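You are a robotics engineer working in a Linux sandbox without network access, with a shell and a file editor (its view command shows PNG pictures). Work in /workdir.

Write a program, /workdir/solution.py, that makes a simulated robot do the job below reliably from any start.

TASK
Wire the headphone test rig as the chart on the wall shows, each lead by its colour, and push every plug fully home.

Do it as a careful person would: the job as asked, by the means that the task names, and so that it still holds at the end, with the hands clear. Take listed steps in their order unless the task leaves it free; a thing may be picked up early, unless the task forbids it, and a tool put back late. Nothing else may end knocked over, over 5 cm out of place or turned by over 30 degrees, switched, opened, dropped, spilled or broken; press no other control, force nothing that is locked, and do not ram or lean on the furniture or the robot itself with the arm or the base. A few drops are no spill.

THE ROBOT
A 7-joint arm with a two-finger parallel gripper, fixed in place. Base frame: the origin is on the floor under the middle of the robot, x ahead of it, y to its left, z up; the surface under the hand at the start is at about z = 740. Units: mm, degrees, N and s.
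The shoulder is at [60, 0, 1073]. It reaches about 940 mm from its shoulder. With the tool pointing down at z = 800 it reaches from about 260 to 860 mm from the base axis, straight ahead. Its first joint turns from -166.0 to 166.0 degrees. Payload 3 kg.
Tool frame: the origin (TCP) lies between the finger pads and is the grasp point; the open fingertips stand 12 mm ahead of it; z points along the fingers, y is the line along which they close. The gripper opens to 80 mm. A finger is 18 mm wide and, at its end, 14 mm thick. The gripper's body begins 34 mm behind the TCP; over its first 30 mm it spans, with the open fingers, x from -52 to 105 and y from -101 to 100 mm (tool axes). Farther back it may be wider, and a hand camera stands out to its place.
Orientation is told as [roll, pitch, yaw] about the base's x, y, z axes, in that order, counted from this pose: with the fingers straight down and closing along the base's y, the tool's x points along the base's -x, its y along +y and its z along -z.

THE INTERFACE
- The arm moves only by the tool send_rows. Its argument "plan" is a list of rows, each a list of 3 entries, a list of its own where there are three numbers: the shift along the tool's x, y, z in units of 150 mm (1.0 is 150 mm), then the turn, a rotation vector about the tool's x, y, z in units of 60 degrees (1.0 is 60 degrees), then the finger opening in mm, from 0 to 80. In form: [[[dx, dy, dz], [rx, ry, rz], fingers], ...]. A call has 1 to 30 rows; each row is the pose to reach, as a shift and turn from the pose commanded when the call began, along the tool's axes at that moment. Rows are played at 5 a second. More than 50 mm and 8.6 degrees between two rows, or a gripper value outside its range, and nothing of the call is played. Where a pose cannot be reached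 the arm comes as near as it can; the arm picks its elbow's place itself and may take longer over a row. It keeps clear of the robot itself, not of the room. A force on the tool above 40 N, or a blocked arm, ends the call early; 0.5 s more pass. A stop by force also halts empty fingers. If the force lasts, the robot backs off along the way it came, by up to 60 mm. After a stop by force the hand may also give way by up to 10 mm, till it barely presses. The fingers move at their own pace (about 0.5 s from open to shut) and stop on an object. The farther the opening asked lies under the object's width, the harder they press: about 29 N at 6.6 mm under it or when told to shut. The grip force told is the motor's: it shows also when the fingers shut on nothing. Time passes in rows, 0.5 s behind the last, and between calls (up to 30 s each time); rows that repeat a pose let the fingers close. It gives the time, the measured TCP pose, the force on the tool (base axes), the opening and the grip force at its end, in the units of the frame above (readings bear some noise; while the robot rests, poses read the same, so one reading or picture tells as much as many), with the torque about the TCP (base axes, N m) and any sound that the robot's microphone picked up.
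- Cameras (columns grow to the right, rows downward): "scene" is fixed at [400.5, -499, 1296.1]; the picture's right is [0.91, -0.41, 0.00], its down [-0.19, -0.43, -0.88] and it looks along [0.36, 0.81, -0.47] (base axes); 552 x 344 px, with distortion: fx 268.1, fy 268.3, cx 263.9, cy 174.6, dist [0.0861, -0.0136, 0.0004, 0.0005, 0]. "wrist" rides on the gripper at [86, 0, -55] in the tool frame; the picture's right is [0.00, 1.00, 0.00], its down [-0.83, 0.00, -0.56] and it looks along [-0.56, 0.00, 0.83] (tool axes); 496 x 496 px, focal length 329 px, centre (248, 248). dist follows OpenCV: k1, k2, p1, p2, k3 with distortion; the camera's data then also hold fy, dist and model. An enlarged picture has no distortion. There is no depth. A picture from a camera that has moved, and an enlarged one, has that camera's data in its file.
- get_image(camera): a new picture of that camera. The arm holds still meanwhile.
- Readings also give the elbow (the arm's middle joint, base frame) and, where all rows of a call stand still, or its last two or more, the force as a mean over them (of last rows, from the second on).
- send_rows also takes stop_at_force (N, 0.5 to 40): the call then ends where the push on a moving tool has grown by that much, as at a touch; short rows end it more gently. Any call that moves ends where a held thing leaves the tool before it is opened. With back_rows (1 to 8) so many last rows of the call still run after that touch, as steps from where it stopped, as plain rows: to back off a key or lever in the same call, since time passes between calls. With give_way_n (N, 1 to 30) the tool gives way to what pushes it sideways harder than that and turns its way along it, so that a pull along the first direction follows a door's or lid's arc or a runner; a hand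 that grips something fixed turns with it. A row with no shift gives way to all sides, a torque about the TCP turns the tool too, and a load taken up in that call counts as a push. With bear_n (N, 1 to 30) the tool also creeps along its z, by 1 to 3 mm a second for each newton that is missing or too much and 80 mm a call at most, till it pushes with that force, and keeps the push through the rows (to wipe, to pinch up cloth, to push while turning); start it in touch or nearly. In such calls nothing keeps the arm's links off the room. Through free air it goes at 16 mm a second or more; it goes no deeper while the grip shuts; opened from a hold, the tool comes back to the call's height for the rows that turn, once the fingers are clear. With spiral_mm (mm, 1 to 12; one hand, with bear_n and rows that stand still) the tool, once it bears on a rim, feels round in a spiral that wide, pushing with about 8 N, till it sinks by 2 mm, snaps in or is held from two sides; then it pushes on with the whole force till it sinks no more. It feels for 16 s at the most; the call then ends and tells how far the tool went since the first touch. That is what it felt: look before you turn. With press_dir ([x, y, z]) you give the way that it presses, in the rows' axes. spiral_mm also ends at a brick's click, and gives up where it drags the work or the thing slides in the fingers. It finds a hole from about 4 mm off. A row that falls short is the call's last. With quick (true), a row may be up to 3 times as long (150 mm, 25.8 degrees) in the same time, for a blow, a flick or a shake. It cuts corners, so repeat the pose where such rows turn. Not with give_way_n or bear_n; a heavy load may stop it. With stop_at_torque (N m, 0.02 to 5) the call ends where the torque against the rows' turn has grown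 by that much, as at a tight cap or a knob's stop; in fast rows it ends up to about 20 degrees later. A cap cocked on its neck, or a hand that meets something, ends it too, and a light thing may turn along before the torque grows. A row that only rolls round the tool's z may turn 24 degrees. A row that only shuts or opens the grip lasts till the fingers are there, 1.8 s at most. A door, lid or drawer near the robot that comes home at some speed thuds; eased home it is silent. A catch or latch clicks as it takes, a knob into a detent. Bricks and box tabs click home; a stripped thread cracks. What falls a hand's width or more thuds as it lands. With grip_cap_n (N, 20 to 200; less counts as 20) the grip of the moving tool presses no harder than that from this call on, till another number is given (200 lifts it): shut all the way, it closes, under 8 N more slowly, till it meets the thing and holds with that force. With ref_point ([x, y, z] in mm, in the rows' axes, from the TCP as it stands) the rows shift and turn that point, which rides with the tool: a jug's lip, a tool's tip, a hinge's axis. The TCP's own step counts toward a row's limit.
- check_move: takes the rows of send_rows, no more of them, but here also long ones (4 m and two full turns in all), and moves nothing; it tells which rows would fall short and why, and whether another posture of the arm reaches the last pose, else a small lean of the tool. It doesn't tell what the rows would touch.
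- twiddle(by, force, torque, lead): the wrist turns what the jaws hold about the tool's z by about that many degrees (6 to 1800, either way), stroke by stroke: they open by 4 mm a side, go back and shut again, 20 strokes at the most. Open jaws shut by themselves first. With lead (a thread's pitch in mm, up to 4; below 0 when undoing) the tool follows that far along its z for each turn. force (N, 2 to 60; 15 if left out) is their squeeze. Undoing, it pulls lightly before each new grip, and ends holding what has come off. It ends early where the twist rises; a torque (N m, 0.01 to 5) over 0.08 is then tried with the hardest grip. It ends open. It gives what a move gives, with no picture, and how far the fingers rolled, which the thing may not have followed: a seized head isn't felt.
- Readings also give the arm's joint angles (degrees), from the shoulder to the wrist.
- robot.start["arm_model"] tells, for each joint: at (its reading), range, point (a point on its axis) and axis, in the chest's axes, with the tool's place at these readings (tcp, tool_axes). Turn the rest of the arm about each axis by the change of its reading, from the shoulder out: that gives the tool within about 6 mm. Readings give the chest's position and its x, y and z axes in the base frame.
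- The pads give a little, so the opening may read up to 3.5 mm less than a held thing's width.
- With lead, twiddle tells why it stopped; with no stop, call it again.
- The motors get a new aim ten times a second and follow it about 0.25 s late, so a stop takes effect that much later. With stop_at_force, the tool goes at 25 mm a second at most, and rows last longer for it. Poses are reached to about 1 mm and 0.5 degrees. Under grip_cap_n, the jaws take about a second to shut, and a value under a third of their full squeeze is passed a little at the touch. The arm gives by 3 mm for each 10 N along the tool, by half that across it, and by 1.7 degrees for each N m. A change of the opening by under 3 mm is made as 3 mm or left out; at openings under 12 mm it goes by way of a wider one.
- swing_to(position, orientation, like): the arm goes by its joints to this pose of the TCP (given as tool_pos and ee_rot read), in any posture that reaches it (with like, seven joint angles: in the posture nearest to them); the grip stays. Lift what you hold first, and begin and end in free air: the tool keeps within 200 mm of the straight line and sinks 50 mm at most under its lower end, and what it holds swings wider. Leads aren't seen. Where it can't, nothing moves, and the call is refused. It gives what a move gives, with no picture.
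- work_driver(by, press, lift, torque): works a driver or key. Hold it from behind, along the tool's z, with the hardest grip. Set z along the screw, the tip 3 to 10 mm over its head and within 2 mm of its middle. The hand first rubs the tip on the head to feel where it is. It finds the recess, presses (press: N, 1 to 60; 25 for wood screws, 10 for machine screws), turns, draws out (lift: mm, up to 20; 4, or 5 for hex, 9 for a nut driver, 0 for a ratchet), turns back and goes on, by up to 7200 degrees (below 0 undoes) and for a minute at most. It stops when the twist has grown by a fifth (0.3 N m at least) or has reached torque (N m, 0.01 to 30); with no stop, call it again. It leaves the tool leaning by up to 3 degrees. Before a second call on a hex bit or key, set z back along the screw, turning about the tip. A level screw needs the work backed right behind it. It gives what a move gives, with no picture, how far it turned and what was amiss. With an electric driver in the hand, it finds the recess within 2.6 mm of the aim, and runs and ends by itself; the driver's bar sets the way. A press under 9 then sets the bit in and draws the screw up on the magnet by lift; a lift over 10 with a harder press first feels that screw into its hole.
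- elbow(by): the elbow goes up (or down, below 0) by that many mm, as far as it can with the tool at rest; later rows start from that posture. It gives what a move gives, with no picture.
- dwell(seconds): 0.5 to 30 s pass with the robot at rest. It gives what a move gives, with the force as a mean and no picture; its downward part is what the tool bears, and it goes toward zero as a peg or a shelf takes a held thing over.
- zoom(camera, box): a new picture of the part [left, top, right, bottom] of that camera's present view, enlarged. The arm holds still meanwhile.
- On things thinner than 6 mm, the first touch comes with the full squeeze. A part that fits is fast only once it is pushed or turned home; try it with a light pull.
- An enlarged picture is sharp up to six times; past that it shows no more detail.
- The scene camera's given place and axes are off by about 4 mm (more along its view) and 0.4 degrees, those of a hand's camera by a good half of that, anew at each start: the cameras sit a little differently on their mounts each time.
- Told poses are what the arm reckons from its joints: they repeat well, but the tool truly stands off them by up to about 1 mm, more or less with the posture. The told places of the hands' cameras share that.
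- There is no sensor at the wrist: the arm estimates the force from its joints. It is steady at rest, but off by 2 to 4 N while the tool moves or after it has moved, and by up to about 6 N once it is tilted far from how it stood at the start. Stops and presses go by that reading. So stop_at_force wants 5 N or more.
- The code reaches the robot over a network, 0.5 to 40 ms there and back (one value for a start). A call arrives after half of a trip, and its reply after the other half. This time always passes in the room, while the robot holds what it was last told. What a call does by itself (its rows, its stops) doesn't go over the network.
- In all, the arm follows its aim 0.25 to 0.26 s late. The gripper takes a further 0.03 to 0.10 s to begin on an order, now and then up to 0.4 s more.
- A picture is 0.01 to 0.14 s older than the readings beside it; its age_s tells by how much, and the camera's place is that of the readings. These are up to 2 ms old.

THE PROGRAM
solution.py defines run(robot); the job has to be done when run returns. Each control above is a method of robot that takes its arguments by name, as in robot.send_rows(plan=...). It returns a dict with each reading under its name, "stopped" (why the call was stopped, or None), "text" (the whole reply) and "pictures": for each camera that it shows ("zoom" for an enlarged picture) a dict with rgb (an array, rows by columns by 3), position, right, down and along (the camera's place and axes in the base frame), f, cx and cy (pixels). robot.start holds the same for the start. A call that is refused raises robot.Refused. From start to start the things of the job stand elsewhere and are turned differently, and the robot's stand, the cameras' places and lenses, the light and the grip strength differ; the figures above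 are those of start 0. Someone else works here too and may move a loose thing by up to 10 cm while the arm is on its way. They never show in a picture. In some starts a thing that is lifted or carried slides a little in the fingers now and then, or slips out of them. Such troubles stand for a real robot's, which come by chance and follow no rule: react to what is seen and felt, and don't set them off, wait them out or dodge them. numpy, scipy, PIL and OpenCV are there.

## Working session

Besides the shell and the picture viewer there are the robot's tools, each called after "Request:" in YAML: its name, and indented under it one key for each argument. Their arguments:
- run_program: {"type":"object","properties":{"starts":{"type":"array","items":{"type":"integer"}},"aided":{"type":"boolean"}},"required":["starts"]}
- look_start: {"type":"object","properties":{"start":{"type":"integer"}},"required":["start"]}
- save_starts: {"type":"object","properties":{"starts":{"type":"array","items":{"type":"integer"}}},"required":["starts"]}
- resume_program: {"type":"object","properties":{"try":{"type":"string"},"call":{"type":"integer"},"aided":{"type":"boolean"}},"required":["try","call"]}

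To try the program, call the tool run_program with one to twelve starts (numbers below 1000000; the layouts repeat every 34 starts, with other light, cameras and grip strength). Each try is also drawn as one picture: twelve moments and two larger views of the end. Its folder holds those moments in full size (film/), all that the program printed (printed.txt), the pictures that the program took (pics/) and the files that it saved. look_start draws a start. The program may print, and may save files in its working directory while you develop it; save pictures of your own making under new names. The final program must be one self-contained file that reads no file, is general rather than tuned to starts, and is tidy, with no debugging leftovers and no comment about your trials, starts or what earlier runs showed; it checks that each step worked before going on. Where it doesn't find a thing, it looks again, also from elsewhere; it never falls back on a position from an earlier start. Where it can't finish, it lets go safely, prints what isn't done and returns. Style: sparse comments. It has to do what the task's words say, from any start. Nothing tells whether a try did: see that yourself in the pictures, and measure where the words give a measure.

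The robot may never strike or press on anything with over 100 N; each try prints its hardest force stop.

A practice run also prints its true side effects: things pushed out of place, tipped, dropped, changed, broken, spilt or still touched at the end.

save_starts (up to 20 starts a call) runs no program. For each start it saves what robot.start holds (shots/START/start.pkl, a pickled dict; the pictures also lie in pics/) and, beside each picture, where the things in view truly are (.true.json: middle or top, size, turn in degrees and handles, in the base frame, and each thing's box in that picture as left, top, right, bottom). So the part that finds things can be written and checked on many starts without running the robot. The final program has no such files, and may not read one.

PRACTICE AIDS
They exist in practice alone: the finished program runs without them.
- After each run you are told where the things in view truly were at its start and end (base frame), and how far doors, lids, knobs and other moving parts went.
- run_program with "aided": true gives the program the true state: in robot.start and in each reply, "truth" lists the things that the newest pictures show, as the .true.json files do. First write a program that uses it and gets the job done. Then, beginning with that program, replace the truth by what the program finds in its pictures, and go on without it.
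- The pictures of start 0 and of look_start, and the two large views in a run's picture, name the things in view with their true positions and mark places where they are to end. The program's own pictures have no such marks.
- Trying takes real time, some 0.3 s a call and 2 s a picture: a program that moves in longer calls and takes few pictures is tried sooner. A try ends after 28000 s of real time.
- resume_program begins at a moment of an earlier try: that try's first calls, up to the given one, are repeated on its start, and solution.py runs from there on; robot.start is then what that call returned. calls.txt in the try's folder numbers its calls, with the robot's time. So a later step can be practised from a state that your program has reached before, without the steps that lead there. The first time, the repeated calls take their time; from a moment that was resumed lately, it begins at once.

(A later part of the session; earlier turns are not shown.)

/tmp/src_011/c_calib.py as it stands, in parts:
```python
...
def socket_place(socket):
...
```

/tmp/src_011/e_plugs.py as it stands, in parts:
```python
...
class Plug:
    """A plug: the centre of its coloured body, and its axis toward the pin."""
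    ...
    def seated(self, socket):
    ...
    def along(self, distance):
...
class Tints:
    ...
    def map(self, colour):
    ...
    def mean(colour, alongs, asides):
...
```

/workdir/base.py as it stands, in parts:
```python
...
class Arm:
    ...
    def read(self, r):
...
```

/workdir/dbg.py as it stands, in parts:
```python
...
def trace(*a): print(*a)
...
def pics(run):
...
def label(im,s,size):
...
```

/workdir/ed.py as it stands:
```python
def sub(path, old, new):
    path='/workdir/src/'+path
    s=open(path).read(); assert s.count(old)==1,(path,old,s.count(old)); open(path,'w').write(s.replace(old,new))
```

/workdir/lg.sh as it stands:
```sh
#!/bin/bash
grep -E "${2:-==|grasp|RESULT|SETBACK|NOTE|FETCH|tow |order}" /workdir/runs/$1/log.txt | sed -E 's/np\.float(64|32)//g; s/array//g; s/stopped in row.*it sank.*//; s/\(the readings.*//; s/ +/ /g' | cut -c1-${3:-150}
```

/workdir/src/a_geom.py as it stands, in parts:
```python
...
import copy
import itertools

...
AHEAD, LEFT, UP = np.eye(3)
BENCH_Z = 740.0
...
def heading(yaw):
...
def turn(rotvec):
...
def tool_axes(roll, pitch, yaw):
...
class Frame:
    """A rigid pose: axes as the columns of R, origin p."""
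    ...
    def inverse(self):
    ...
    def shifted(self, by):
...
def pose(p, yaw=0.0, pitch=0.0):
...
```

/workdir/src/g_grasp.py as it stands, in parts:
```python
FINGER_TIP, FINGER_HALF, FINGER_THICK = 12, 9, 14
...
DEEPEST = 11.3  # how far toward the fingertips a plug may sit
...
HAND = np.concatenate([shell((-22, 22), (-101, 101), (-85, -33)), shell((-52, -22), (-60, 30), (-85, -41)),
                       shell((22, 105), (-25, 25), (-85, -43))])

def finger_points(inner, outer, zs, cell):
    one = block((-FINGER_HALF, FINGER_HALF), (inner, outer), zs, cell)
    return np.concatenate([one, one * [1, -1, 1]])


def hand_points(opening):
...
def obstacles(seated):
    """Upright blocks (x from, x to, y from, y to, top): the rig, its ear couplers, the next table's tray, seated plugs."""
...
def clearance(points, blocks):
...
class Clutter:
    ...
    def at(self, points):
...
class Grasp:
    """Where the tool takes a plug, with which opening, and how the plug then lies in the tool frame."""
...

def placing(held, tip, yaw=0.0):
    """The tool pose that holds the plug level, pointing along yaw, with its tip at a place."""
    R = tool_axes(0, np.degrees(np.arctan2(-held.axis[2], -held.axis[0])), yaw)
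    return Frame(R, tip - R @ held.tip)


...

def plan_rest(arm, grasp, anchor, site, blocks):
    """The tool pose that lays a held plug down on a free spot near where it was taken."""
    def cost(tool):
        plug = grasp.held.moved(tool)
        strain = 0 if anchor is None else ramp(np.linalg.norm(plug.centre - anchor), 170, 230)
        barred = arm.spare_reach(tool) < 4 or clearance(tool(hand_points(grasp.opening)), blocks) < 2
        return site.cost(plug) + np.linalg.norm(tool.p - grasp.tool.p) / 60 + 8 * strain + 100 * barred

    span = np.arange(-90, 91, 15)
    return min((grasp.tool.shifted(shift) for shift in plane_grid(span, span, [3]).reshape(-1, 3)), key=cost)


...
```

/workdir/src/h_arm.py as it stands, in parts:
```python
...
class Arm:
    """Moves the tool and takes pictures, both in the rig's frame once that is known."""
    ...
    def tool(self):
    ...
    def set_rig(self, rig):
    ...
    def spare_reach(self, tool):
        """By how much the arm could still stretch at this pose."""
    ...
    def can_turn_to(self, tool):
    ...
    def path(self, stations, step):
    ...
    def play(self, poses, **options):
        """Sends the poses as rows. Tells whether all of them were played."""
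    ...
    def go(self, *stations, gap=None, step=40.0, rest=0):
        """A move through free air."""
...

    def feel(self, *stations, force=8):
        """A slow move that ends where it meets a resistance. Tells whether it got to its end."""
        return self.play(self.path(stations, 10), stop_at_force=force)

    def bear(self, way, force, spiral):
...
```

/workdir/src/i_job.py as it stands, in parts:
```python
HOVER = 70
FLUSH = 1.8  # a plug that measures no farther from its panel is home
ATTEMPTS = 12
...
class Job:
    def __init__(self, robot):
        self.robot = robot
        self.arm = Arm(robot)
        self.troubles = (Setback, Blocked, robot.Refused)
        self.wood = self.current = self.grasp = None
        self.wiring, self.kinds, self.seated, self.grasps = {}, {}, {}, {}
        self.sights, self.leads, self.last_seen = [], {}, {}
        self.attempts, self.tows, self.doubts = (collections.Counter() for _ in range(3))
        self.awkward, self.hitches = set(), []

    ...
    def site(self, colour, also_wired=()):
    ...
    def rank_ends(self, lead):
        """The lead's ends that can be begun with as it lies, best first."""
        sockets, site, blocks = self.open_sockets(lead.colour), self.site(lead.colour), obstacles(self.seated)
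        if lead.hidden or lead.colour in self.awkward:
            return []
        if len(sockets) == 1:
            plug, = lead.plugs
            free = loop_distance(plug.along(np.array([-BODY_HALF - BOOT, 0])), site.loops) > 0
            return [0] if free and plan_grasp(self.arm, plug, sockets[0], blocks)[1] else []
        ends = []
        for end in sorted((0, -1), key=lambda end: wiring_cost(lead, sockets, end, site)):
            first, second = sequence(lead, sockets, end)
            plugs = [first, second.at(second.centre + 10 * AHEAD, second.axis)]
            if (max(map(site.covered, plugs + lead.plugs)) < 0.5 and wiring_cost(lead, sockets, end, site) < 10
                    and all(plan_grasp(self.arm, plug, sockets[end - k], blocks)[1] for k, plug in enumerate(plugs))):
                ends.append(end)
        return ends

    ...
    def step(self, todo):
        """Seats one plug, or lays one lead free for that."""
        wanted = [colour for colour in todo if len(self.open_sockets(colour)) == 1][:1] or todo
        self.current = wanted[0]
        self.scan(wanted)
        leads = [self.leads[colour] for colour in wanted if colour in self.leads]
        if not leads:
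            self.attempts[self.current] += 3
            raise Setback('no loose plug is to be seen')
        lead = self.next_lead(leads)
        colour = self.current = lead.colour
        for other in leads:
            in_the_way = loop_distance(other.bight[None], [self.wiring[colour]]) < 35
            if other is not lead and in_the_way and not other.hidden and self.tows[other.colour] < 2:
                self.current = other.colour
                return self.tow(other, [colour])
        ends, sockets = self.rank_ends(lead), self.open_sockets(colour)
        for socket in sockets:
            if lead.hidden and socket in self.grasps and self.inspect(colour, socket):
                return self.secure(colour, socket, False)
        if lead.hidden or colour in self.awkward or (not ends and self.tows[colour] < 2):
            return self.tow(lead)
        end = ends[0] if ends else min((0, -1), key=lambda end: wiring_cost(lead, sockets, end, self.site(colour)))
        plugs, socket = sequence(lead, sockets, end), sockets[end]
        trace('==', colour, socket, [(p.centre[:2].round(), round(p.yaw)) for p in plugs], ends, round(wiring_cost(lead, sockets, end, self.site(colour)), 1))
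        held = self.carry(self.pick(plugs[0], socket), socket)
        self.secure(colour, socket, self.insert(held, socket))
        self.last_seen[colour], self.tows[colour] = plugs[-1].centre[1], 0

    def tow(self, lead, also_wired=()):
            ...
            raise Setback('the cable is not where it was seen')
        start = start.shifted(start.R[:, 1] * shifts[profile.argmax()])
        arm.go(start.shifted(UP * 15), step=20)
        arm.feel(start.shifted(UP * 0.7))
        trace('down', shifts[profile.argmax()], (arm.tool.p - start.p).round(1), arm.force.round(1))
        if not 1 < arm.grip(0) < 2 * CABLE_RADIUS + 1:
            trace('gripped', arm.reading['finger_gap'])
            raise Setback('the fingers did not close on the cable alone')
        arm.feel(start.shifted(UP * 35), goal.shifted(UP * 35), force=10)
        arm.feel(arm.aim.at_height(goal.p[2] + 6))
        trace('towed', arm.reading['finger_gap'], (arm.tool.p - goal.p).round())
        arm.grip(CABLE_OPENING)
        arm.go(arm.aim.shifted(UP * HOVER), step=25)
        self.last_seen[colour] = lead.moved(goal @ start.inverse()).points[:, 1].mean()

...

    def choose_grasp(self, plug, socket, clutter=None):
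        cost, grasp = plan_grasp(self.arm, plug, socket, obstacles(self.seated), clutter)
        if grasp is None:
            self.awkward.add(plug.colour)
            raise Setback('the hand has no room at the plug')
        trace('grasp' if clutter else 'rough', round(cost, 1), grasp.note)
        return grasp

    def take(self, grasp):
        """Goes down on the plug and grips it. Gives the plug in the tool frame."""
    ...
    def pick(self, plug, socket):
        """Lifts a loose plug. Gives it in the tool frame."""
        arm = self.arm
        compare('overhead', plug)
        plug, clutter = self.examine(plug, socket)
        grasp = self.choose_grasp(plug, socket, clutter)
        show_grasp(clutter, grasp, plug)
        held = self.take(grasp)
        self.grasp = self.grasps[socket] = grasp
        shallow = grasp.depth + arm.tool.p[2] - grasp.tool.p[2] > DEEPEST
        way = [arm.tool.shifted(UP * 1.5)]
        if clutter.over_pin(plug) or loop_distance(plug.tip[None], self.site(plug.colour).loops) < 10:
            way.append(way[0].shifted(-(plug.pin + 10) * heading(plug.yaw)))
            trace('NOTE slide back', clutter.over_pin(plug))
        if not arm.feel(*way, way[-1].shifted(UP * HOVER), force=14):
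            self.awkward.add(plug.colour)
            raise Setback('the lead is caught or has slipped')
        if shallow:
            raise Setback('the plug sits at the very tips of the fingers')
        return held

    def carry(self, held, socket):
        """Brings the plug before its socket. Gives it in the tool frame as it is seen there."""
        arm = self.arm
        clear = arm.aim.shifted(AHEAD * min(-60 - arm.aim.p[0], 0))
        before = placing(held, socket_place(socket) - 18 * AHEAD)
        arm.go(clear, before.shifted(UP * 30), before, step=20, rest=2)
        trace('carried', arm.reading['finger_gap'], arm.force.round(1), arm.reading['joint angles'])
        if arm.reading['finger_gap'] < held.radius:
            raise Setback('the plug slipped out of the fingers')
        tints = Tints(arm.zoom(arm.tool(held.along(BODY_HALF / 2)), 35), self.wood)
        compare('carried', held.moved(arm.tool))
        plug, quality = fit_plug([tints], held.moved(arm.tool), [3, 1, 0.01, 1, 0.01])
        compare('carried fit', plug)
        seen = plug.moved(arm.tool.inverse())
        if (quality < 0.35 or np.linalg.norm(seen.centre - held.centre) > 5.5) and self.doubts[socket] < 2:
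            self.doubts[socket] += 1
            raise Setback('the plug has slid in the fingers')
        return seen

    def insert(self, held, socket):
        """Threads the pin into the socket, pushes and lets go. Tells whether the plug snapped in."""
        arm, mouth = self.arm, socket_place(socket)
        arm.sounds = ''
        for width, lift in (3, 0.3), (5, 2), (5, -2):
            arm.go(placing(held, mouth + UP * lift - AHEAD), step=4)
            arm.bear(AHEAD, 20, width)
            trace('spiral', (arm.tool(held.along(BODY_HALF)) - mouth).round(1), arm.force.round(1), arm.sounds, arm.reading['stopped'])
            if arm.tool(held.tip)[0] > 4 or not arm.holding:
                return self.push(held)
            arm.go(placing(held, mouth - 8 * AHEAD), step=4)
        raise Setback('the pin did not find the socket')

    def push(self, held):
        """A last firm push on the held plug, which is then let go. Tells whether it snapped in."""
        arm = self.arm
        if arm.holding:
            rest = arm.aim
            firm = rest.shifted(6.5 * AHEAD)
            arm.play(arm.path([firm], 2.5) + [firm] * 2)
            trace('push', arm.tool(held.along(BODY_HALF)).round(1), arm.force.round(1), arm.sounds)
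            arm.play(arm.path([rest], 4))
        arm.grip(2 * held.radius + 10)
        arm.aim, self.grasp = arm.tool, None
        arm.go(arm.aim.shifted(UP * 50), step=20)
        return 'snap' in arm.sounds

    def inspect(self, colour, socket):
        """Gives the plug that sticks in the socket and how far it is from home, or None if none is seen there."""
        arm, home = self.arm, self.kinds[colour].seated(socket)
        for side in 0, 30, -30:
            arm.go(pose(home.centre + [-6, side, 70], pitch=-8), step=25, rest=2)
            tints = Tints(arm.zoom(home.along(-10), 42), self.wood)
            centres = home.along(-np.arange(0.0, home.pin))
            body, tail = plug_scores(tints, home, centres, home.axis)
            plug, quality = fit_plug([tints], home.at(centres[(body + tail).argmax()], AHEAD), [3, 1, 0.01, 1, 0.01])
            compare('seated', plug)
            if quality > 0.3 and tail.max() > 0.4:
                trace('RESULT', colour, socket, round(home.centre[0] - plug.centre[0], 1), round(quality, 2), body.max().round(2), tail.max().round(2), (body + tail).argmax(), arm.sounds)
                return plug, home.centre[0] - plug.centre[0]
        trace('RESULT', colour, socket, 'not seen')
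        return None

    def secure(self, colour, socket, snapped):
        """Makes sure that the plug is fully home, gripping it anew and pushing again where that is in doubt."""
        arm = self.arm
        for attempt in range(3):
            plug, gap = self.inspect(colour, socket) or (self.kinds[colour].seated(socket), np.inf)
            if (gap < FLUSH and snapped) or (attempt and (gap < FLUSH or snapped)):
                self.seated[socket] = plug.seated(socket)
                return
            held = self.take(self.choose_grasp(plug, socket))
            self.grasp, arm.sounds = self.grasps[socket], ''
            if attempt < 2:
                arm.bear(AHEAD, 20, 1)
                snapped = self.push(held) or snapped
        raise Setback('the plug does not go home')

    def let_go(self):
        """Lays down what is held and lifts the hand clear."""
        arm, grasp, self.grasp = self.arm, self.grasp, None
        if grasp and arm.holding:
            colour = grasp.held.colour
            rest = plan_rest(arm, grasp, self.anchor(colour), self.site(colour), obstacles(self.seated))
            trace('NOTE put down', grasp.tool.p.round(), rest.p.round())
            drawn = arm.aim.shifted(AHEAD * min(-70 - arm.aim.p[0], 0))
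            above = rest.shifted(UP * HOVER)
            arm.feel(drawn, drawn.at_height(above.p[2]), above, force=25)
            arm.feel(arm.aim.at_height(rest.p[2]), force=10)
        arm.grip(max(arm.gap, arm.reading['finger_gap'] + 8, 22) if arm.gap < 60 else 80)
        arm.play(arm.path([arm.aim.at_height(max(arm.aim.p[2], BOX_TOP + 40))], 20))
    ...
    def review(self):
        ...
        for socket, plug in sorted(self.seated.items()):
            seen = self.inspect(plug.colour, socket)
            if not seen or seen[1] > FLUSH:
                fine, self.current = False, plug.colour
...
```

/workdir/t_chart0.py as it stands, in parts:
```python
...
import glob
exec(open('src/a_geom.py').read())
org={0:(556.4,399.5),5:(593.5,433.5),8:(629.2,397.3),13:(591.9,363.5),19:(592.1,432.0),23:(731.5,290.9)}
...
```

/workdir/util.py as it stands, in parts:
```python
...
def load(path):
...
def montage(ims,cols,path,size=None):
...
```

```bash
cd /workdir && python3 - <<'E'
from ed import sub
s=open('src/g_grasp.py').read()
a=s.index('def placing('); b=s.index('def plan_rest(')
s=s[:a]+'''def placing(held, tip, roll):
    """The tool pose that holds the plug level and square to the panels, with its tip at a place."""
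    R = turn(AHEAD * roll) @ tool_axes(0, np.degrees(np.arctan2(-held.axis[2], -held.axis[0])), 0)
    return Frame(R, tip - R @ held.tip)


def pose_cost(arm, tool, opening, blocks):
    """How near a pose comes to the arm's full stretch and to the things round the hand; infinite if too near."""
    reach = arm.spare_reach(tool)
    if reach < 5:
        return np.inf
    room = min(clearance(tool(hand_points(opening)), blocks), tool(HAND)[:, 2].min() - BENCH_Z)
    return max(25 - reach, 0) * 0.12 + max(7 - room, 0) * 0.5 if room > 2 else np.inf


def plan_seat(arm, held, socket, blocks):
    """Gives (cost, roll): rolling the hand about the plug, toward the shoulder, gains reach at far sockets."""
    tip = held.seated(socket).tip
    side = np.sign(tip[1] - arm.rig.inverse()(arm.shoulder)[1])
    best = (np.inf, 0)
    for roll in 0, 4, 8, 11, 14:
        if roll * 0.12 < best[0]:
            best = min(best, (roll * 0.12 + pose_cost(arm, placing(held, tip, side * roll), 2 * held.radius, blocks), side * roll))
    return best


def plan_grasp(arm, plug, blocks, socket=None, clutter=None):
    """The best grasp, or None; with a socket, one that also lets the plug be seated there."""
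    options = sorted((abs(back - 4) * 0.15 + (skew / 20) ** 2 + abs(pitch + 8) * 0.06 + abs(roll) * 0.3 + (5 - play) * 0.3,
                      back, skew, pitch, roll, play)
                     for back in (4, 0, 8, 11) for skew in (0, -12, 12, -24, 24, -36, 36)
                     for pitch in (-8, -2, -14, -20, -27, -35) for roll in (0, -6, 6) for play in (5, 3))
    least, best = np.inf, None
    for cost, *option in options:
        if cost >= least:
            break
        grasp = Grasp(plug, *option)
        if grasp.depth > DEEPEST or not arm.can_turn_to(grasp.tool):
            continue
        if clutter:
            swept = clutter.at(grasp.tool(finger_points(plug.radius + 1, grasp.opening / 2, (0, FINGER_TIP), 1.5)))
            under = clutter.at(grasp.tool(finger_points(grasp.opening / 2, grasp.opening / 2 + FINGER_THICK, (0, FINGER_TIP), 2)))
            cost += 25 * swept.mean() + 12 * under.mean() + 2 * under.max() * max(grasp.depth - 8, 0)
        if cost < least:
            cost += pose_cost(arm, grasp.tool, grasp.opening, blocks)
        if cost < least and socket is not None:
            cost += plan_seat(arm, grasp.held, socket, blocks)[0]
        if cost < least:
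            least, best = cost, grasp
            grasp.note = (round(cost, 1), option)  # dbg
    return best


'''+s[b:]
open('src/g_grasp.py','w').write(s)
sub('g_grasp.py','''        barred = arm.spare_reach(tool) < 4 or clearance(tool(hand_points(grasp.opening)), blocks) < 2
        return site.cost(plug) + np.linalg.norm(tool.p - grasp.tool.p) / 60 + 8 * strain + 100 * barred
''','''        return site.cost(plug) + np.linalg.norm(tool.p - grasp.tool.p) / 60 + 8 * strain + pose_cost(arm, tool, grasp.opening, blocks)
''')
sub('g_grasp.py','def finger_points(','@functools.cache\ndef finger_points(')
sub('a_geom.py','import itertools','import functools\nimport itertools')
sub('i_job.py','plan_grasp(self.arm, plug, sockets[0], blocks)[1]','plan_grasp(self.arm, plug, blocks, sockets[0])')
sub('i_job.py','plan_grasp(self.arm, plug, sockets[end - k], blocks)[1]','plan_grasp(self.arm, plug, blocks, sockets[end - k])')
sub('i_job.py','''    def choose_grasp(self, plug, socket, clutter=None):
        cost, grasp = plan_grasp(self.arm, plug, socket, obstacles(self.seated), clutter)''','''    def choose_grasp(self, plug, socket=None, clutter=None):
        grasp = plan_grasp(self.arm, plug, obstacles(self.seated), socket, clutter)''')
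sub('i_job.py',"'rough', round(cost, 1), grasp.note)","'rough', grasp.note)")
sub('i_job.py','''        held = self.carry(self.pick(plugs[0], socket), socket)
        self.secure(colour, socket, self.insert(held, socket))
''','''        held = self.pick(plugs[0], socket)
        roll = plan_seat(self.arm, self.grasp.held, socket, obstacles(self.seated))[1]
        held = self.carry(held, socket, roll)
        self.secure(colour, socket, self.insert(held, socket, roll))
''')
sub('i_job.py','def carry(self, held, socket):','def carry(self, held, socket, roll):')
sub('i_job.py','socket_place(socket) - 18 * AHEAD)','socket_place(socket) - 18 * AHEAD, roll)')
sub('i_job.py','def insert(self, held, socket):','def insert(self, held, socket, roll):')
sub('i_job.py','mouth + UP * lift - AHEAD)','mouth + UP * lift - AHEAD, roll)')
sub('i_job.py','mouth - 8 * AHEAD)','mouth - 8 * AHEAD, roll)')
sub('i_job.py','''    def push(self, held):''','''    def push(self, held, gap=0.0):''')
sub('i_job.py','''            rest = arm.aim
            firm = rest.shifted(6.5 * AHEAD)
            arm.play(arm.path([firm], 2.5) + [firm] * 2)
''','''            firm = arm.aim.shifted((gap + 6.5) * AHEAD)
            arm.play(arm.path([firm], 2.5) + [firm] * 2)
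''')
sub('i_job.py','''            arm.play(arm.path([rest], 4))
''','''            arm.play(arm.path([arm.aim.shifted(AHEAD * (arm.tool.p[0] - arm.aim.p[0]))], 4))
''')
sub('i_job.py','''            arm.go(pose(home.centre + [-6, side, 70], pitch=-8), step=25, rest=2)
''','''            poses = [Frame(turn(-LEFT * lean), home.centre) @ pose([4, side, 70]) for lean in range(8, 33, 4)]
            arm.go(max(poses, key=lambda tool: min(arm.spare_reach(tool), 12)), step=25, rest=2)
''')
sub('i_job.py','''            plug, gap = self.inspect(colour, socket) or (self.kinds[colour].seated(socket), np.inf)
            if (gap < FLUSH and snapped) or (attempt and (gap < FLUSH or snapped)):
                self.seated[socket] = plug.seated(socket)
                return
            held = self.take(self.choose_grasp(plug, socket))
            self.grasp, arm.sounds = self.grasps[socket], ''
            if attempt < 2:
                arm.bear(AHEAD, 20, 1)
                snapped = self.push(held) or snapped
''','''            gap = self.inspect(colour, socket)
            flush, gap = gap is not None and gap < FLUSH, max(gap or 0, 0)
            if (flush and snapped) or (attempt and (flush or snapped)):
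                self.seated[socket], self.gaps[socket] = home, gap
                return
            held = self.take(self.choose_grasp(home.at(home.along(-gap), AHEAD)))
            self.grasp, arm.sounds = self.grasps[socket], ''
            if attempt < 2:
                snapped = self.push(held, gap) or snapped
''')
sub('i_job.py','''where that is in doubt."""
        arm = self.arm
''','''where that is in doubt."""
        arm, home = self.arm, self.kinds[colour].seated(socket)
''')
sub('i_job.py','"""Gives the plug that sticks in the socket and how far it is from home, or None if none is seen there."""','"""How far from home the plug in this socket is; None if none is seen there."""')
sub('i_job.py','return plug, home.centre[0] - plug.centre[0]','return home.centre[0] - plug.centre[0]')
sub('i_job.py','''            seen = self.inspect(plug.colour, socket)
            if not seen or seen[1] > FLUSH:''','''            gap = self.inspect(plug.colour, socket)
            if gap is None or gap > self.gaps[socket] + 1:''')
sub('i_job.py','self.wiring, self.kinds, self.seated, self.grasps = {}, {}, {}, {}','self.wiring, self.kinds, self.seated, self.gaps, self.grasps = {}, {}, {}, {}, {}')
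sub('i_job.py','FLUSH = 1.8','FLUSH = 2.3')
sub('i_job.py','''        trace('towed',''','''        self.hitches.pop()
        trace('towed',''')
sub('h_arm.py','''    def feel(self, *stations, force=8):''','''    def feel(self, *stations, force=8, step=4):''')
sub('h_arm.py','self.path(stations, 10), stop','self.path(stations, step), stop')
sub('i_job.py','goal.shifted(UP * 35), force=10)','goal.shifted(UP * 35), force=10, step=10)')
sub('i_job.py','way[-1].shifted(UP * HOVER), force=14)','way[-1].shifted(UP * HOVER), force=14, step=10)')
sub('i_job.py','above, force=25)','above, force=25, step=10)')
E
cat > t_reach3.py <<'E'
from dbg import *
import types,time
st=pickle.load(open('shots/23/start.pkl','rb'))
arm=Arm(types.SimpleNamespace(start=st))
P=pics('012_start23')
for extra in (-80,-30,0,10,20,30):
    arm.set_rig(Frame(*P[297]['rig']).shifted(AHEAD*extra))
    plug=Plug('orange',False,(-150,-270,746),heading(-75)); B=obstacles(range(11)); t=time.time()
    g=plan_grasp(arm,plug,B,11); h=plan_grasp(arm,plug.seated(11),B)
    r=g and plan_seat(arm,g.held,11,B)
    print(extra,g and (g.note,r,round(arm.spare_reach(placing(g.held,plug.seated(11).tip,r[1])))),h and h.note,round(time.time()-t,2))
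E
python3 t_reach3.py; ./build.sh
```

```text
-80 ((0.0, [4, 0, -8, 0, 5]), (0.0, np.float64(-0.0)), 47) (np.float64(0.5), [4, 0, -8, 0, 5]) 0.01
-30 ((0.7, [4, 0, -20, 0, 5]), (0.0, np.float64(-0.0)), 25) (np.float64(1.4), [4, 0, -20, 0, 5]) 0.03
0 ((np.float64(2.8), [4, 0, -27, 0, 5]), (np.float64(1.3248336565223962), np.float64(-8.0)), 22) (np.float64(2.9), [4, 0, -35, 0, 5]) 0.19
10 ((np.float64(3.9), [4, 0, -27, 0, 5]), (np.float64(2.501653241195654), np.float64(-8.0)), 12) (np.float64(4.0), [4, 0, -35, 0, 5]) 0.28
20 ((np.float64(5.2), [8, 0, -27, 0, 5]), (np.float64(3.1636924544891234), np.float64(-11.0)), 10) (np.float64(6.4), [4, 0, -35, -6, 3]) 0.37
30 ((np.float64(7.6), [11, 0, -27, 0, 5]), (np.float64(5.127215455238829), np.float64(-14.0)), 6) None 0.38
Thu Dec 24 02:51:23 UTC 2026
```

Request:
run_program:
  starts: [23,10,11,15,21,22,1,3]
  aided: true

```text
start 23: the program ran to its end; ended at 508 s after 331 calls; force stops 0; side effects: none; picture: runs/014_start23/film.png
truly, at the start (base frame, mm): white lead middle [478.0, 316.0, 743.0]; red lead middle [353.0, 359.0, 743.0]; blue lead middle [667.0, 118.0, 743.0]; blue plug middle [729.0, 208.0, 747.0], turned -49.0 degrees; blue plug middle [763.0, 169.0, 747.0], turned -49.0 degrees; yellow lead middle [571.0, 179.0, 743.0]; yellow plug middle [589.0, 286.0, 747.0], turned -24.0 degrees; yellow plug middle [637.0, 265.0, 747.0], turned -24.0 degrees; green lead middle [657.0, -60.0, 743.0]; green plug middle [724.0, 16.0, 746.0], turned -55.0 degrees; green plug middle [753.0, -27.0, 746.0], turned -56.0 degrees; orange lead middle [726.0, 9.0, 743.0]; orange plug middle [767.0, 102.0, 746.0], turned -39.0 degrees; orange plug middle [807.0, 69.0, 746.0], turned -39.0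 degrees
truly, at the end (base frame, mm): white lead middle [505.0, 371.0, 766.0]; white plug middle [532.0, 477.0, 785.0], turned -45.0 degrees; white plug middle [611.0, 397.0, 785.0], turned -45.0 degrees; red lead middle [536.0, 340.0, 767.0]; red plug middle [561.0, 447.0, 785.0], turned -45.0 degrees; red plug middle [641.0, 368.0, 785.0], turned -45.0 degrees; blue lead middle [644.0, 233.0, 764.0]; blue plug middle [676.0, 344.0, 785.0], turned -45.0 degrees; blue plug middle [755.0, 264.0, 785.0], turned -45.0 degrees; yellow lead middle [672.0, 204.0, 766.0]; yellow plug middle [706.0, 314.0, 785.0], turned -45.0 degrees; yellow plug middle [785.0, 235.0, 785.0], turned -45.0 degrees; green lead middle [783.0, 94.0, 765.0]; green plug middle [809.0, 199.0, 785.0], turned -45.0 degrees; green plug middle [888.0, 120.0, 785.0], turned -45.0 degrees; orange lead middle [812.0, 63.0, 768.0]
seated 12

start 10: the program ran to its end; ended at 497 s after 325 calls; force stops 0; side effects: none; picture: runs/014_start10/film.png
truly, at the start (base frame, mm): white lead middle [381.0, 301.0, 743.0]; white plug middle [468.0, 353.0, 746.0], turned -74.0 degrees; white plug middle [483.0, 302.0, 746.0], turned -74.0 degrees; red lead middle [293.0, 330.0, 743.0]; red plug middle [357.0, 409.0, 746.0], turned -54.0 degrees; red plug middle [387.0, 367.0, 746.0], turned -54.0 degrees; blue lead middle [598.0, 150.0, 743.0]; blue plug middle [677.0, 225.0, 747.0], turned -61.0 degrees; blue plug middle [703.0, 179.0, 747.0], turned -61.0 degrees; yellow lead middle [549.0, 246.0, 743.0]; yellow plug middle [608.0, 338.0, 747.0], turned -47.0 degrees; yellow plug middle [644.0, 300.0, 747.0], turned -47.0 degrees; green lead middle [788.0, 28.0, 743.0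]; green plug middle [875.0, 80.0, 746.0], turned -74.0 degrees; green plug middle [889.0, 30.0, 746.0], turned -74.0 degrees; orange lead middle [698.0, 68.0, 743.0]
truly, at the end (base frame, mm): white lead middle [470.0, 406.0, 766.0]; white plug middle [496.0, 512.0, 785.0], turned -45.0 degrees; white plug middle [576.0, 433.0, 785.0], turned -45.0 degrees; red lead middle [498.0, 378.0, 767.0]; red plug middle [526.0, 482.0, 785.0], turned -45.0 degrees; blue lead middle [609.0, 268.0, 765.0]; blue plug middle [720.0, 300.0, 785.0], turned -45.0 degrees; yellow lead middle [638.0, 238.0, 766.0]; yellow plug middle [670.0, 349.0, 785.0], turned -45.0 degrees; green lead middle [747.0, 129.0, 767.0]; green plug middle [774.0, 235.0, 785.0], turned -45.0 degrees; green plug middle [853.0, 155.0, 785.0], turned -45.0 degrees; orange lead middle [782.0, 101.0, 760.0]; orange plug middle [803.0, 205.0, 785.0], turned -45.0 degrees; orange plug middle [882.0, 126.0, 785.0], turned -45.0 degrees
green lead: the fingers did not close on the plug alone
seated 12

start 11: the program ran to its end; ended at 514 s after 341 calls; force stops 0; side effects: none; picture: runs/014_start11/film.png
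truly, at the start (base frame, mm): white lead middle [482.0, 401.0, 743.0]; red lead middle [377.0, 568.0, 743.0]; red plug middle [405.0, 666.0, 746.0], turned -31.0 degrees; red plug middle [450.0, 639.0, 746.0], turned -31.0 degrees; blue lead middle [552.0, 170.0, 743.0]; blue plug middle [610.0, 262.0, 747.0], turned -46.0 degrees; blue plug middle [646.0, 225.0, 747.0], turned -46.0 degrees; yellow lead middle [580.0, 280.0, 743.0]; yellow plug middle [636.0, 370.0, 747.0], turned -39.0 degrees; yellow plug middle [676.0, 337.0, 747.0], turned -39.0 degrees; green lead middle [729.0, -12.0, 743.0]; green plug middle [769.0, 81.0, 746.0], turned -38.0 degrees; green plug middle [810.0, 49.0, 746.0], turned -38.0 degrees; orange lead middle [636.0, 85.0, 743.0]; orange plug middle [699.0, 164.0, 746.0], turned -54.0 degrees; orange plug middle [730.0, 122.0, 746.0], turned -54.0 degrees
truly, at the end (base frame, mm): white lead middle [468.0, 479.0, 764.0]; white plug middle [496.0, 583.0, 785.0], turned -45.0 degrees; white plug middle [575.0, 503.0, 785.0], turned -45.0 degrees; red lead middle [499.0, 448.0, 767.0]; red plug middle [526.0, 553.0, 785.0], turned -45.0 degrees; red plug middle [605.0, 474.0, 785.0], turned -45.0 degrees; blue lead middle [609.0, 337.0, 767.0]; blue plug middle [641.0, 450.0, 785.0], turned -45.0 degrees; blue plug middle [720.0, 370.0, 785.0], turned -45.0 degrees; yellow lead middle [634.0, 314.0, 765.0]; yellow plug middle [670.0, 420.0, 785.0], turned -45.0 degrees; yellow plug middle [750.0, 341.0, 785.0], turned -45.0 degrees; green lead middle [746.0, 200.0, 767.0]; green plug middle [774.0, 305.0, 785.0], turned -45.0 degrees; green plug middle [853.0, 226.0, 785.0], turned -45.0 degrees; orange lead middle [777.0, 170.0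, 766.0]
white lead: the plug sits at the very tips of the fingers
seated 12

start 15: the program ran to its end; ended at 488 s after 318 calls; force stops 0; side effects: none; picture: runs/014_start15/film.png
truly, at the start (base frame, mm): white lead middle [456.0, 275.0, 743.0]; white plug middle [495.0, 368.0, 746.0], turned -37.0 degrees; white plug middle [537.0, 337.0, 746.0], turned -37.0 degrees; red lead middle [324.0, 442.0, 743.0]; red plug middle [408.0, 499.0, 746.0], turned -71.0 degrees; red plug middle [425.0, 450.0, 746.0], turned -71.0 degrees; blue lead middle [581.0, 85.0, 745.0]; blue plug middle [642.0, 177.0, 747.0], turned -49.0 degrees; blue plug middle [677.0, 133.0, 747.0], turned -46.0 degrees; yellow lead middle [508.0, 176.0, 743.0]; yellow plug middle [559.0, 272.0, 747.0], turned -42.0 degrees; yellow plug middle [598.0, 238.0, 747.0], turned -42.0 degrees; green lead middle [808.0, -178.0, 743.0]; orange lead middle [660.0, 75.0, 743.0]; orange plug middle [736.0, 134.0, 746.0], turned -70.0 degrees; orange plug middle [765.0, 89.0, 746.0], turned -70.0 degrees
truly, at the end (base frame, mm): white lead middle [469.0, 336.0, 767.0]; white plug middle [496.0, 441.0, 785.0], turned -45.0 degrees; white plug middle [576.0, 362.0, 785.0], turned -45.0 degrees; red lead middle [499.0, 306.0, 769.0]; red plug middle [526.0, 412.0, 785.0], turned -45.0 degrees; red plug middle [605.0, 332.0, 785.0], turned -45.0 degrees; blue lead middle [609.0, 197.0, 766.0]; blue plug middle [641.0, 308.0, 785.0], turned -45.0 degrees; blue plug middle [720.0, 229.0, 785.0], turned -45.0 degrees; yellow lead middle [638.0, 167.0, 768.0]; yellow plug middle [670.0, 279.0, 785.0], turned -45.0 degrees; yellow plug middle [750.0, 199.0, 785.0],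 turned -45.0 degrees; green lead middle [746.0, 58.0, 768.0]; green plug middle [774.0, 164.0, 785.0], turned -45.0 degrees; green plug middle [853.0, 85.0, 785.0], turned -44.0 degrees; orange lead middle [778.0, 28.0, 765.0]
seated 12

start 21: the program ran to its end; ended at 544 s after 343 calls; force stops 0; side effects: none; picture: runs/014_start21/film.png
truly, at the start (base frame, mm): white lead middle [453.0, 394.0, 743.0]; white plug middle [461.0, 492.0, 746.0], turned -14.0 degrees; white plug middle [512.0, 479.0, 746.0], turned -14.0 degrees; red lead middle [364.0, 505.0, 743.0]; red plug middle [419.0, 590.0, 746.0], turned -48.0 degrees; red plug middle [454.0, 552.0, 746.0], turned -48.0 degrees; blue lead middle [497.0, 284.0, 743.0]; blue plug middle [591.0, 339.0, 747.0], turned -74.0 degrees; blue plug middle [604.0, 290.0, 747.0], turned -69.0 degrees; yellow lead middle [482.0, 298.0, 746.0]; yellow plug middle [498.0, 396.0, 747.0], turned -30.0 degrees; yellow plug middle [552.0, 392.0, 747.0], turned -27.0 degrees; green lead middle [739.0, 99.0, 743.0]; green plug middle [813.0, 169.0, 746.0], turned -62.0 degrees; green plug middle [838.0, 123.0, 746.0], turned -62.0 degrees; orange lead middle [676.0, 88.0, 744.0]
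truly, at the end (base frame, mm): white lead middle [430.0, 517.0, 766.0]; white plug middle [461.0, 618.0, 785.0], turned -45.0 degrees; white plug middle [540.0, 539.0, 785.0], turned -45.0 degrees; red lead middle [465.0, 483.0, 764.0]; red plug middle [491.0, 588.0, 785.0], turned -45.0 degrees; red plug middle [570.0, 509.0, 785.0], turned -45.0 degrees; blue lead middle [573.0, 374.0, 767.0]; blue plug middle [605.0, 485.0, 785.0], turned -45.0 degrees; blue plug middle [684.0, 406.0, 785.0], turned -45.0 degrees; yellow lead middle [604.0, 343.0, 766.0]; yellow plug middle [635.0, 455.0, 785.0], turned -45.0 degrees; yellow plug middle [714.0, 376.0, 785.0], turned -45.0 degrees; green lead middle [712.0, 234.0, 768.0]; green plug middle [738.0, 341.0, 785.0], turned -45.0 degrees; green plug middle [817.0, 262.0, 785.0], turned -45.0 degrees; orange lead middle [742.0, 205.0, 767.0]
yellow lead: the plug has slid in the fingers
seated 12

start 22: the program ran to its end; ended at 527 s after 335 calls; force stops 0; side effects: none; picture: runs/014_start22/film.png
truly, at the start (base frame, mm): white lead middle [329.0, 420.0, 743.0]; white plug middle [402.0, 490.0, 746.0], turned -61.0 degrees; white plug middle [427.0, 445.0, 746.0], turned -61.0 degrees; red lead middle [402.0, 489.0, 743.0]; red plug middle [450.0, 578.0, 746.0], turned -44.0 degrees; red plug middle [488.0, 542.0, 746.0], turned -44.0 degrees; blue lead middle [539.0, 308.0, 743.0]; blue plug middle [623.0, 377.0, 747.0], turned -64.0 degrees; blue plug middle [645.0, 330.0, 747.0], turned -64.0 degrees; yellow lead middle [481.0, 384.0, 743.0]; yellow plug middle [539.0, 476.0, 747.0], turned -46.0 degrees; yellow plug middle [575.0, 439.0, 747.0], turned -46.0 degrees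; green lead middle [827.0, 76.0, 743.0]; green plug middle [835.0, 177.0, 746.0], turned -20.0 degrees; green plug middle [884.0, 160.0, 746.0], turned -20.0 degrees; orange lead middle [667.0, 144.0, 743.0]
truly, at the end (base frame, mm): white lead middle [434.0, 513.0, 766.0]; white plug middle [461.0, 618.0, 785.0], turned -45.0 degrees; white plug middle [540.0, 539.0, 785.0], turned -45.0 degrees; red lead middle [463.0, 484.0, 768.0]; red plug middle [491.0, 588.0, 785.0], turned -45.0 degrees; red plug middle [570.0, 509.0, 785.0], turned -45.0 degrees; blue lead middle [574.0, 373.0, 767.0]; blue plug middle [605.0, 485.0, 785.0], turned -45.0 degrees; blue plug middle [684.0, 406.0, 785.0], turned -45.0 degrees; yellow lead middle [603.0, 344.0, 765.0]; yellow plug middle [635.0, 455.0, 785.0], turned -45.0 degrees; yellow plug middle [714.0, 376.0, 785.0], turned -45.0 degrees; green lead middle [712.0, 234.0, 769.0]; green plug middle [738.0, 341.0, 785.0], turned -45.0 degrees; green plug middle [817.0, 262.0, 785.0], turned -45.0 degrees; orange lead middle [742.0, 205.0, 766.0]
seated 12

start 1: the program ran to its end; ended at 479 s after 318 calls; force stops 0; side effects: none; picture: runs/014_start1/film.png
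truly, at the start (base frame, mm): white lead middle [312.0, 368.0, 743.0]; white plug middle [355.0, 460.0, 746.0], turned -40.0 degrees; white plug middle [395.0, 427.0, 746.0], turned -40.0 degrees; red lead middle [180.0, 423.0, 743.0]; red plug middle [276.0, 453.0, 746.0], turned -58.0 degrees; blue lead middle [449.0, 177.0, 743.0]; blue plug middle [517.0, 261.0, 747.0], turned -53.0 degrees; blue plug middle [549.0, 220.0, 747.0], turned -53.0 degrees; yellow lead middle [382.0, 276.0, 743.0]; yellow plug middle [462.0, 350.0, 747.0], turned -61.0 degrees; yellow plug middle [487.0, 304.0, 747.0], turned -61.0 degrees; green lead middle [769.0, -21.0, 743.0]; green plug middle [769.0, 80.0, 746.0], turned -15.0 degrees; green plug middle [819.0, 67.0, 746.0], turned -15.0 degrees; orange lead middle [501.0, 34.0, 743.0]; orange plug middle [542.0, 127.0, 746.0], turned -39.0 degrees
truly, at the end (base frame, mm): white lead middle [363.0, 443.0, 766.0]; white plug middle [390.0, 547.0, 785.0], turned -45.0 degrees; white plug middle [469.0, 468.0, 785.0], turned -45.0 degrees; red lead middle [394.0, 411.0, 767.0]; red plug middle [420.0, 518.0, 785.0], turned -45.0 degrees; red plug middle [499.0, 438.0, 785.0], turned -45.0 degrees; blue lead middle [503.0, 302.0, 767.0]; blue plug middle [535.0, 414.0, 785.0], turned -45.0 degrees; blue plug middle [614.0, 335.0, 785.0], turned -45.0 degrees; yellow lead middle [532.0, 273.0, 766.0]; yellow plug middle [564.0, 385.0, 785.0], turned -45.0 degrees; yellow plug middle [643.0, 305.0, 785.0], turned -45.0 degrees; green lead middle [641.0, 164.0, 768.0]; green plug middle [668.0, 270.0, 785.0], turned -45.0 degrees; green plug middle [747.0, 191.0, 785.0], turned -45.0 degrees; orange lead middle [671.0, 134.0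, 766.0]
seated 12

start 3: the program ran to its end; ended at 487 s after 318 calls; force stops 0; side effects: none; picture: runs/014_start3/film.png
truly, at the start (base frame, mm): white lead middle [241.0, 371.0, 743.0]; white plug middle [302.0, 452.0, 746.0], turned -51.0 degrees; white plug middle [334.0, 412.0, 746.0], turned -51.0 degrees; red lead middle [168.0, 395.0, 743.0]; red plug middle [210.0, 486.0, 746.0], turned -40.0 degrees; red plug middle [250.0, 453.0, 746.0], turned -40.0 degrees; blue lead middle [404.0, 232.0, 743.0]; blue plug middle [483.0, 307.0, 747.0], turned -59.0 degrees; blue plug middle [510.0, 262.0, 747.0], turned -61.0 degrees; yellow lead middle [334.0, 254.0, 744.0]; yellow plug middle [375.0, 360.0, 747.0], turned -29.0 degrees; yellow plug middle [415.0, 322.0, 747.0], turned -37.0 degrees; green lead middle [662.0, 57.0, 743.0]; green plug middle [741.0, 120.0, 746.0], turned -66.0 degrees; green plug middle [762.0, 72.0, 746.0], turned -66.0 degrees; orange lead middle [525.0, 118.0, 743.0]
truly, at the end (base frame, mm): white lead middle [328.0, 477.0, 767.0]; white plug middle [355.0, 583.0, 785.0], turned -45.0 degrees; white plug middle [434.0, 503.0, 785.0], turned -45.0 degrees; red lead middle [358.0, 446.0, 769.0]; red plug middle [385.0, 553.0, 785.0], turned -45.0 degrees; red plug middle [464.0, 474.0, 785.0], turned -45.0 degrees; blue lead middle [468.0, 338.0, 767.0]; blue plug middle [499.0, 450.0, 785.0], turned -45.0 degrees; blue plug middle [578.0, 370.0, 785.0], turned -45.0 degrees; yellow lead middle [497.0, 309.0, 766.0]; yellow plug middle [529.0, 420.0, 785.0], turned -45.0 degrees; yellow plug middle [608.0, 341.0, 785.0], turned -45.0 degrees; green lead middle [605.0, 200.0, 768.0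]; green plug middle [632.0, 305.0, 785.0], turned -45.0 degrees; green plug middle [711.0, 226.0, 785.0], turned -45.0 degrees; orange lead middle [636.0, 170.0, 765.0]
seated 12
```

```bash
cd /workdir && cat > sm.sh <<'E'
#!/bin/bash
# summary of the runs with a prefix
for d in /workdir/runs/$1_start*; do r=$(basename $d); echo "--- $r tows $(grep -c FETCH $d/log.txt) slides $(grep -c 'slide back' $d/log.txt)"
./lg.sh $r "SETBACK|NOTE \['|NOTE put|left the tool|limit|FAULT|hidden \['|not seen" 120
./lg.sh $r "RESULT" 110 | awk '{n++; if ($6>1.6||$6<-1.6||$7<0.5) printf "%s%s%s:%s/%s ", $2,substr($4,1,1),$5,$6,$7} END {print n " results"}'; done; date
E
chmod +x sm.sh; ./sm.sh 014
```

```text
--- 014_start1 tows 2 slides 0
24 results
--- 014_start10 tows 2 slides 0
 318.4 #205 SETBACK green the fingers did not close on the plug alone
24 results
--- 014_start11 tows 2 slides 0
 65.2 #43 SETBACK white the plug sits at the very tips of the fingers
 65.2 #43 NOTE put down [-55. 178. 756.] [-130. 178. 759.]
 109.9 #71 NOTE ['heard: snap'] None
#67w2:4.4/0.97 25 results
--- 014_start15 tows 2 slides 2
24 results
--- 014_start21 tows 3 slides 1
 168.2 #109 SETBACK yellow the plug has slid in the fingers
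 168.2 #109 NOTE put down [-157. 85. 755.] [-142. 55. 758.]
24 results
--- 014_start22 tows 3 slides 1
24 results
--- 014_start23 tows 3 slides 1
24 results
--- 014_start3 tows 2 slides 0
 252.9 #160 NOTE ['heard: snap'] None
24 results
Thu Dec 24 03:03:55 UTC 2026
```

```bash
cd /workdir && ./lg.sh 014_start21 "." 150 | grep -B14 "SETBACK" | grep -v -E "found|rough"; echo;  ./lg.sh 014_start10 "." 150 | grep -B11 "SETBACK" | grep -v -E "found|rough"; echo; ./lg.sh 014_start11 "." 150 | grep -B6 "SETBACK" | grep -v -E "found|rough"; cat > ms.py <<'E'
# ms.py size run:n,n run:n ...
from dbg import *
size=int(sys.argv[1]); ims=[]
for a in sys.argv[2:]:
    r,ns=a.split(':'); P=pics(r)
    for n in ns.split(','):
        if '-' in n: lo,hi=map(int,n.split('-')); ks=[k for k in P if lo<=k<=hi]
        else: ks=[min(P,key=lambda k:abs(k-int(n)))]
        ims+=[label(load(P[k]['file'])['rgb'],f"{r.split('start')[1]}:{k}",size) for k in ks]
montage(ims,min(len(ims),1660//size),'view/m.png')
E
python3 ms.py 330 014_start21:101,103,109 014_start10:202 014_start11:39
```

```text
 151.7 #99 order [('yellow', 1), ('white', 0), ('blue', 1), ('green', 0)] 3.3 under [('blue', 'yellow')]
 151.7 #99 == yellow 5 [(([-154., 87.]), 15), (([-119., 45.]), 7)] [0] 7.1
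 151.7 #99 overhead [-153.7 86.8 747. ] yaw 15 tilt 0.0 | err [-1.8 -0.5 0. ] yaw -0.2 | true z 747.0 tilt -0
 156.6 #103 fit yellow [ 1.3 0.3 1.4 -0.2 -0.8 0.1] [0.97 1. ]
 156.6 #103 stereo [-152.5 87.4 748.4] yaw 15 tilt -0.8 | err [-0.6 0.1 1.4] yaw -0.4 | true z 747.0 tilt -0
 156.6 #103 fit yellow [ 1.1 -0. 0. 0.1 -0. 0.2] [1.]
 156.6 #103 grasp ((5.7), [4, 24, -14, 0, 5])
 160.6 #105 down [0.6 0.2 0.2] [-1.6 2. 0.6]
 161.9 #106 gripped 13.7 [0.2 0.5 0.4] [-1. -0. 0.9]
 168.2 #108 carried 13.7 [-1.3 0.4 0.7] [43.7, 40.5, -5.3, 108.7, 15.0, 17.6, -18.8]
 168.2 #109 carried [-62.4 35.1 785.4] yaw 0 tilt 0.2 | err [ 0.1 -0.2 -2.6] yaw -0.9 | true z 788.0 tilt -0
 168.2 #109 fit yellow [ 6.5 -0.4 0. 0.1 0. 1. ] [0.98]
 168.2 #109 carried fit [-55.9 34.8 785.4] yaw 0 tilt 0.2 | err [ 6.6 -0.5 -2.6] yaw -0.8 | true z 788.0 tilt -0
 168.2 #109 SETBACK yellow the plug has slid in the fingers

 308.6 #198 order [('green', 1), ('yellow', 1)] 0.0 under []
 308.6 #198 == green 8 [(([ -51., -300.]), -29), (([ -72., -316.]), -56)] [0] 9.9
 308.6 #198 overhead [ -51.3 -300.1 746. ] yaw -29 tilt -0.0 | err [ 1.3 -0.4 -0. ] yaw 0.2 | true z 746.0 tilt -0
 313.2 #202 fit green [-0.6 0.1 0.5 -0.6 0.6 -0.2] [1. 1.]
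 313.2 #202 stereo [ -51.8 -299.7 746.5] yaw -30 tilt 0.6 | err [0.8 0. 0.5] yaw -0.5 | true z 746.0 tilt -0
 313.2 #202 fit green [ 0.4 0.2 0. 0.3 0. -0.1] [1.]
 313.2 #202 grasp ((9.0), [11, 36, -14, 0, 5])
 315.4 #204 NOTE [] stopped in row 5: the force on the tool changed by as much as was asked; the commanded pose now lies on the row's line, as far alo
 317.3 #204 down [1.1 0.4 4.6] [-0.6 -0.6 6.2]
 318.4 #205 gripped 0.0 [ 0.8 -1.8 10. ] [-5.2 0.4 14. ]
 318.4 #205 SETBACK green the fingers did not close on the plug alone

 57.2 #39 fit white [-0.5 0.2 1.5 -1.1 1.4 -0.4] [0.94 1. ]
 57.2 #39 stereo [-46.8 176.1 747.5] yaw -23 tilt 1.4 | err [0.4 1.2 1.5] yaw -1.5 | true z 746.0 tilt -0
 57.2 #39 fit white [ 0.8 0.6 0. 0.1 0. -0.1] [1.]
 57.2 #39 grasp ((4.0), [4, 24, -27, 0, 5])
 60.6 #41 down [-0.1 0.2 0.2] [ 0.9 -1.9 -1.8]
 61.7 #42 gripped 10.4 [-0.2 0.3 0.4] [ 1.1 -1.5 -1.1]
 65.2 #43 SETBACK white the plug sits at the very tips of the fingers
```

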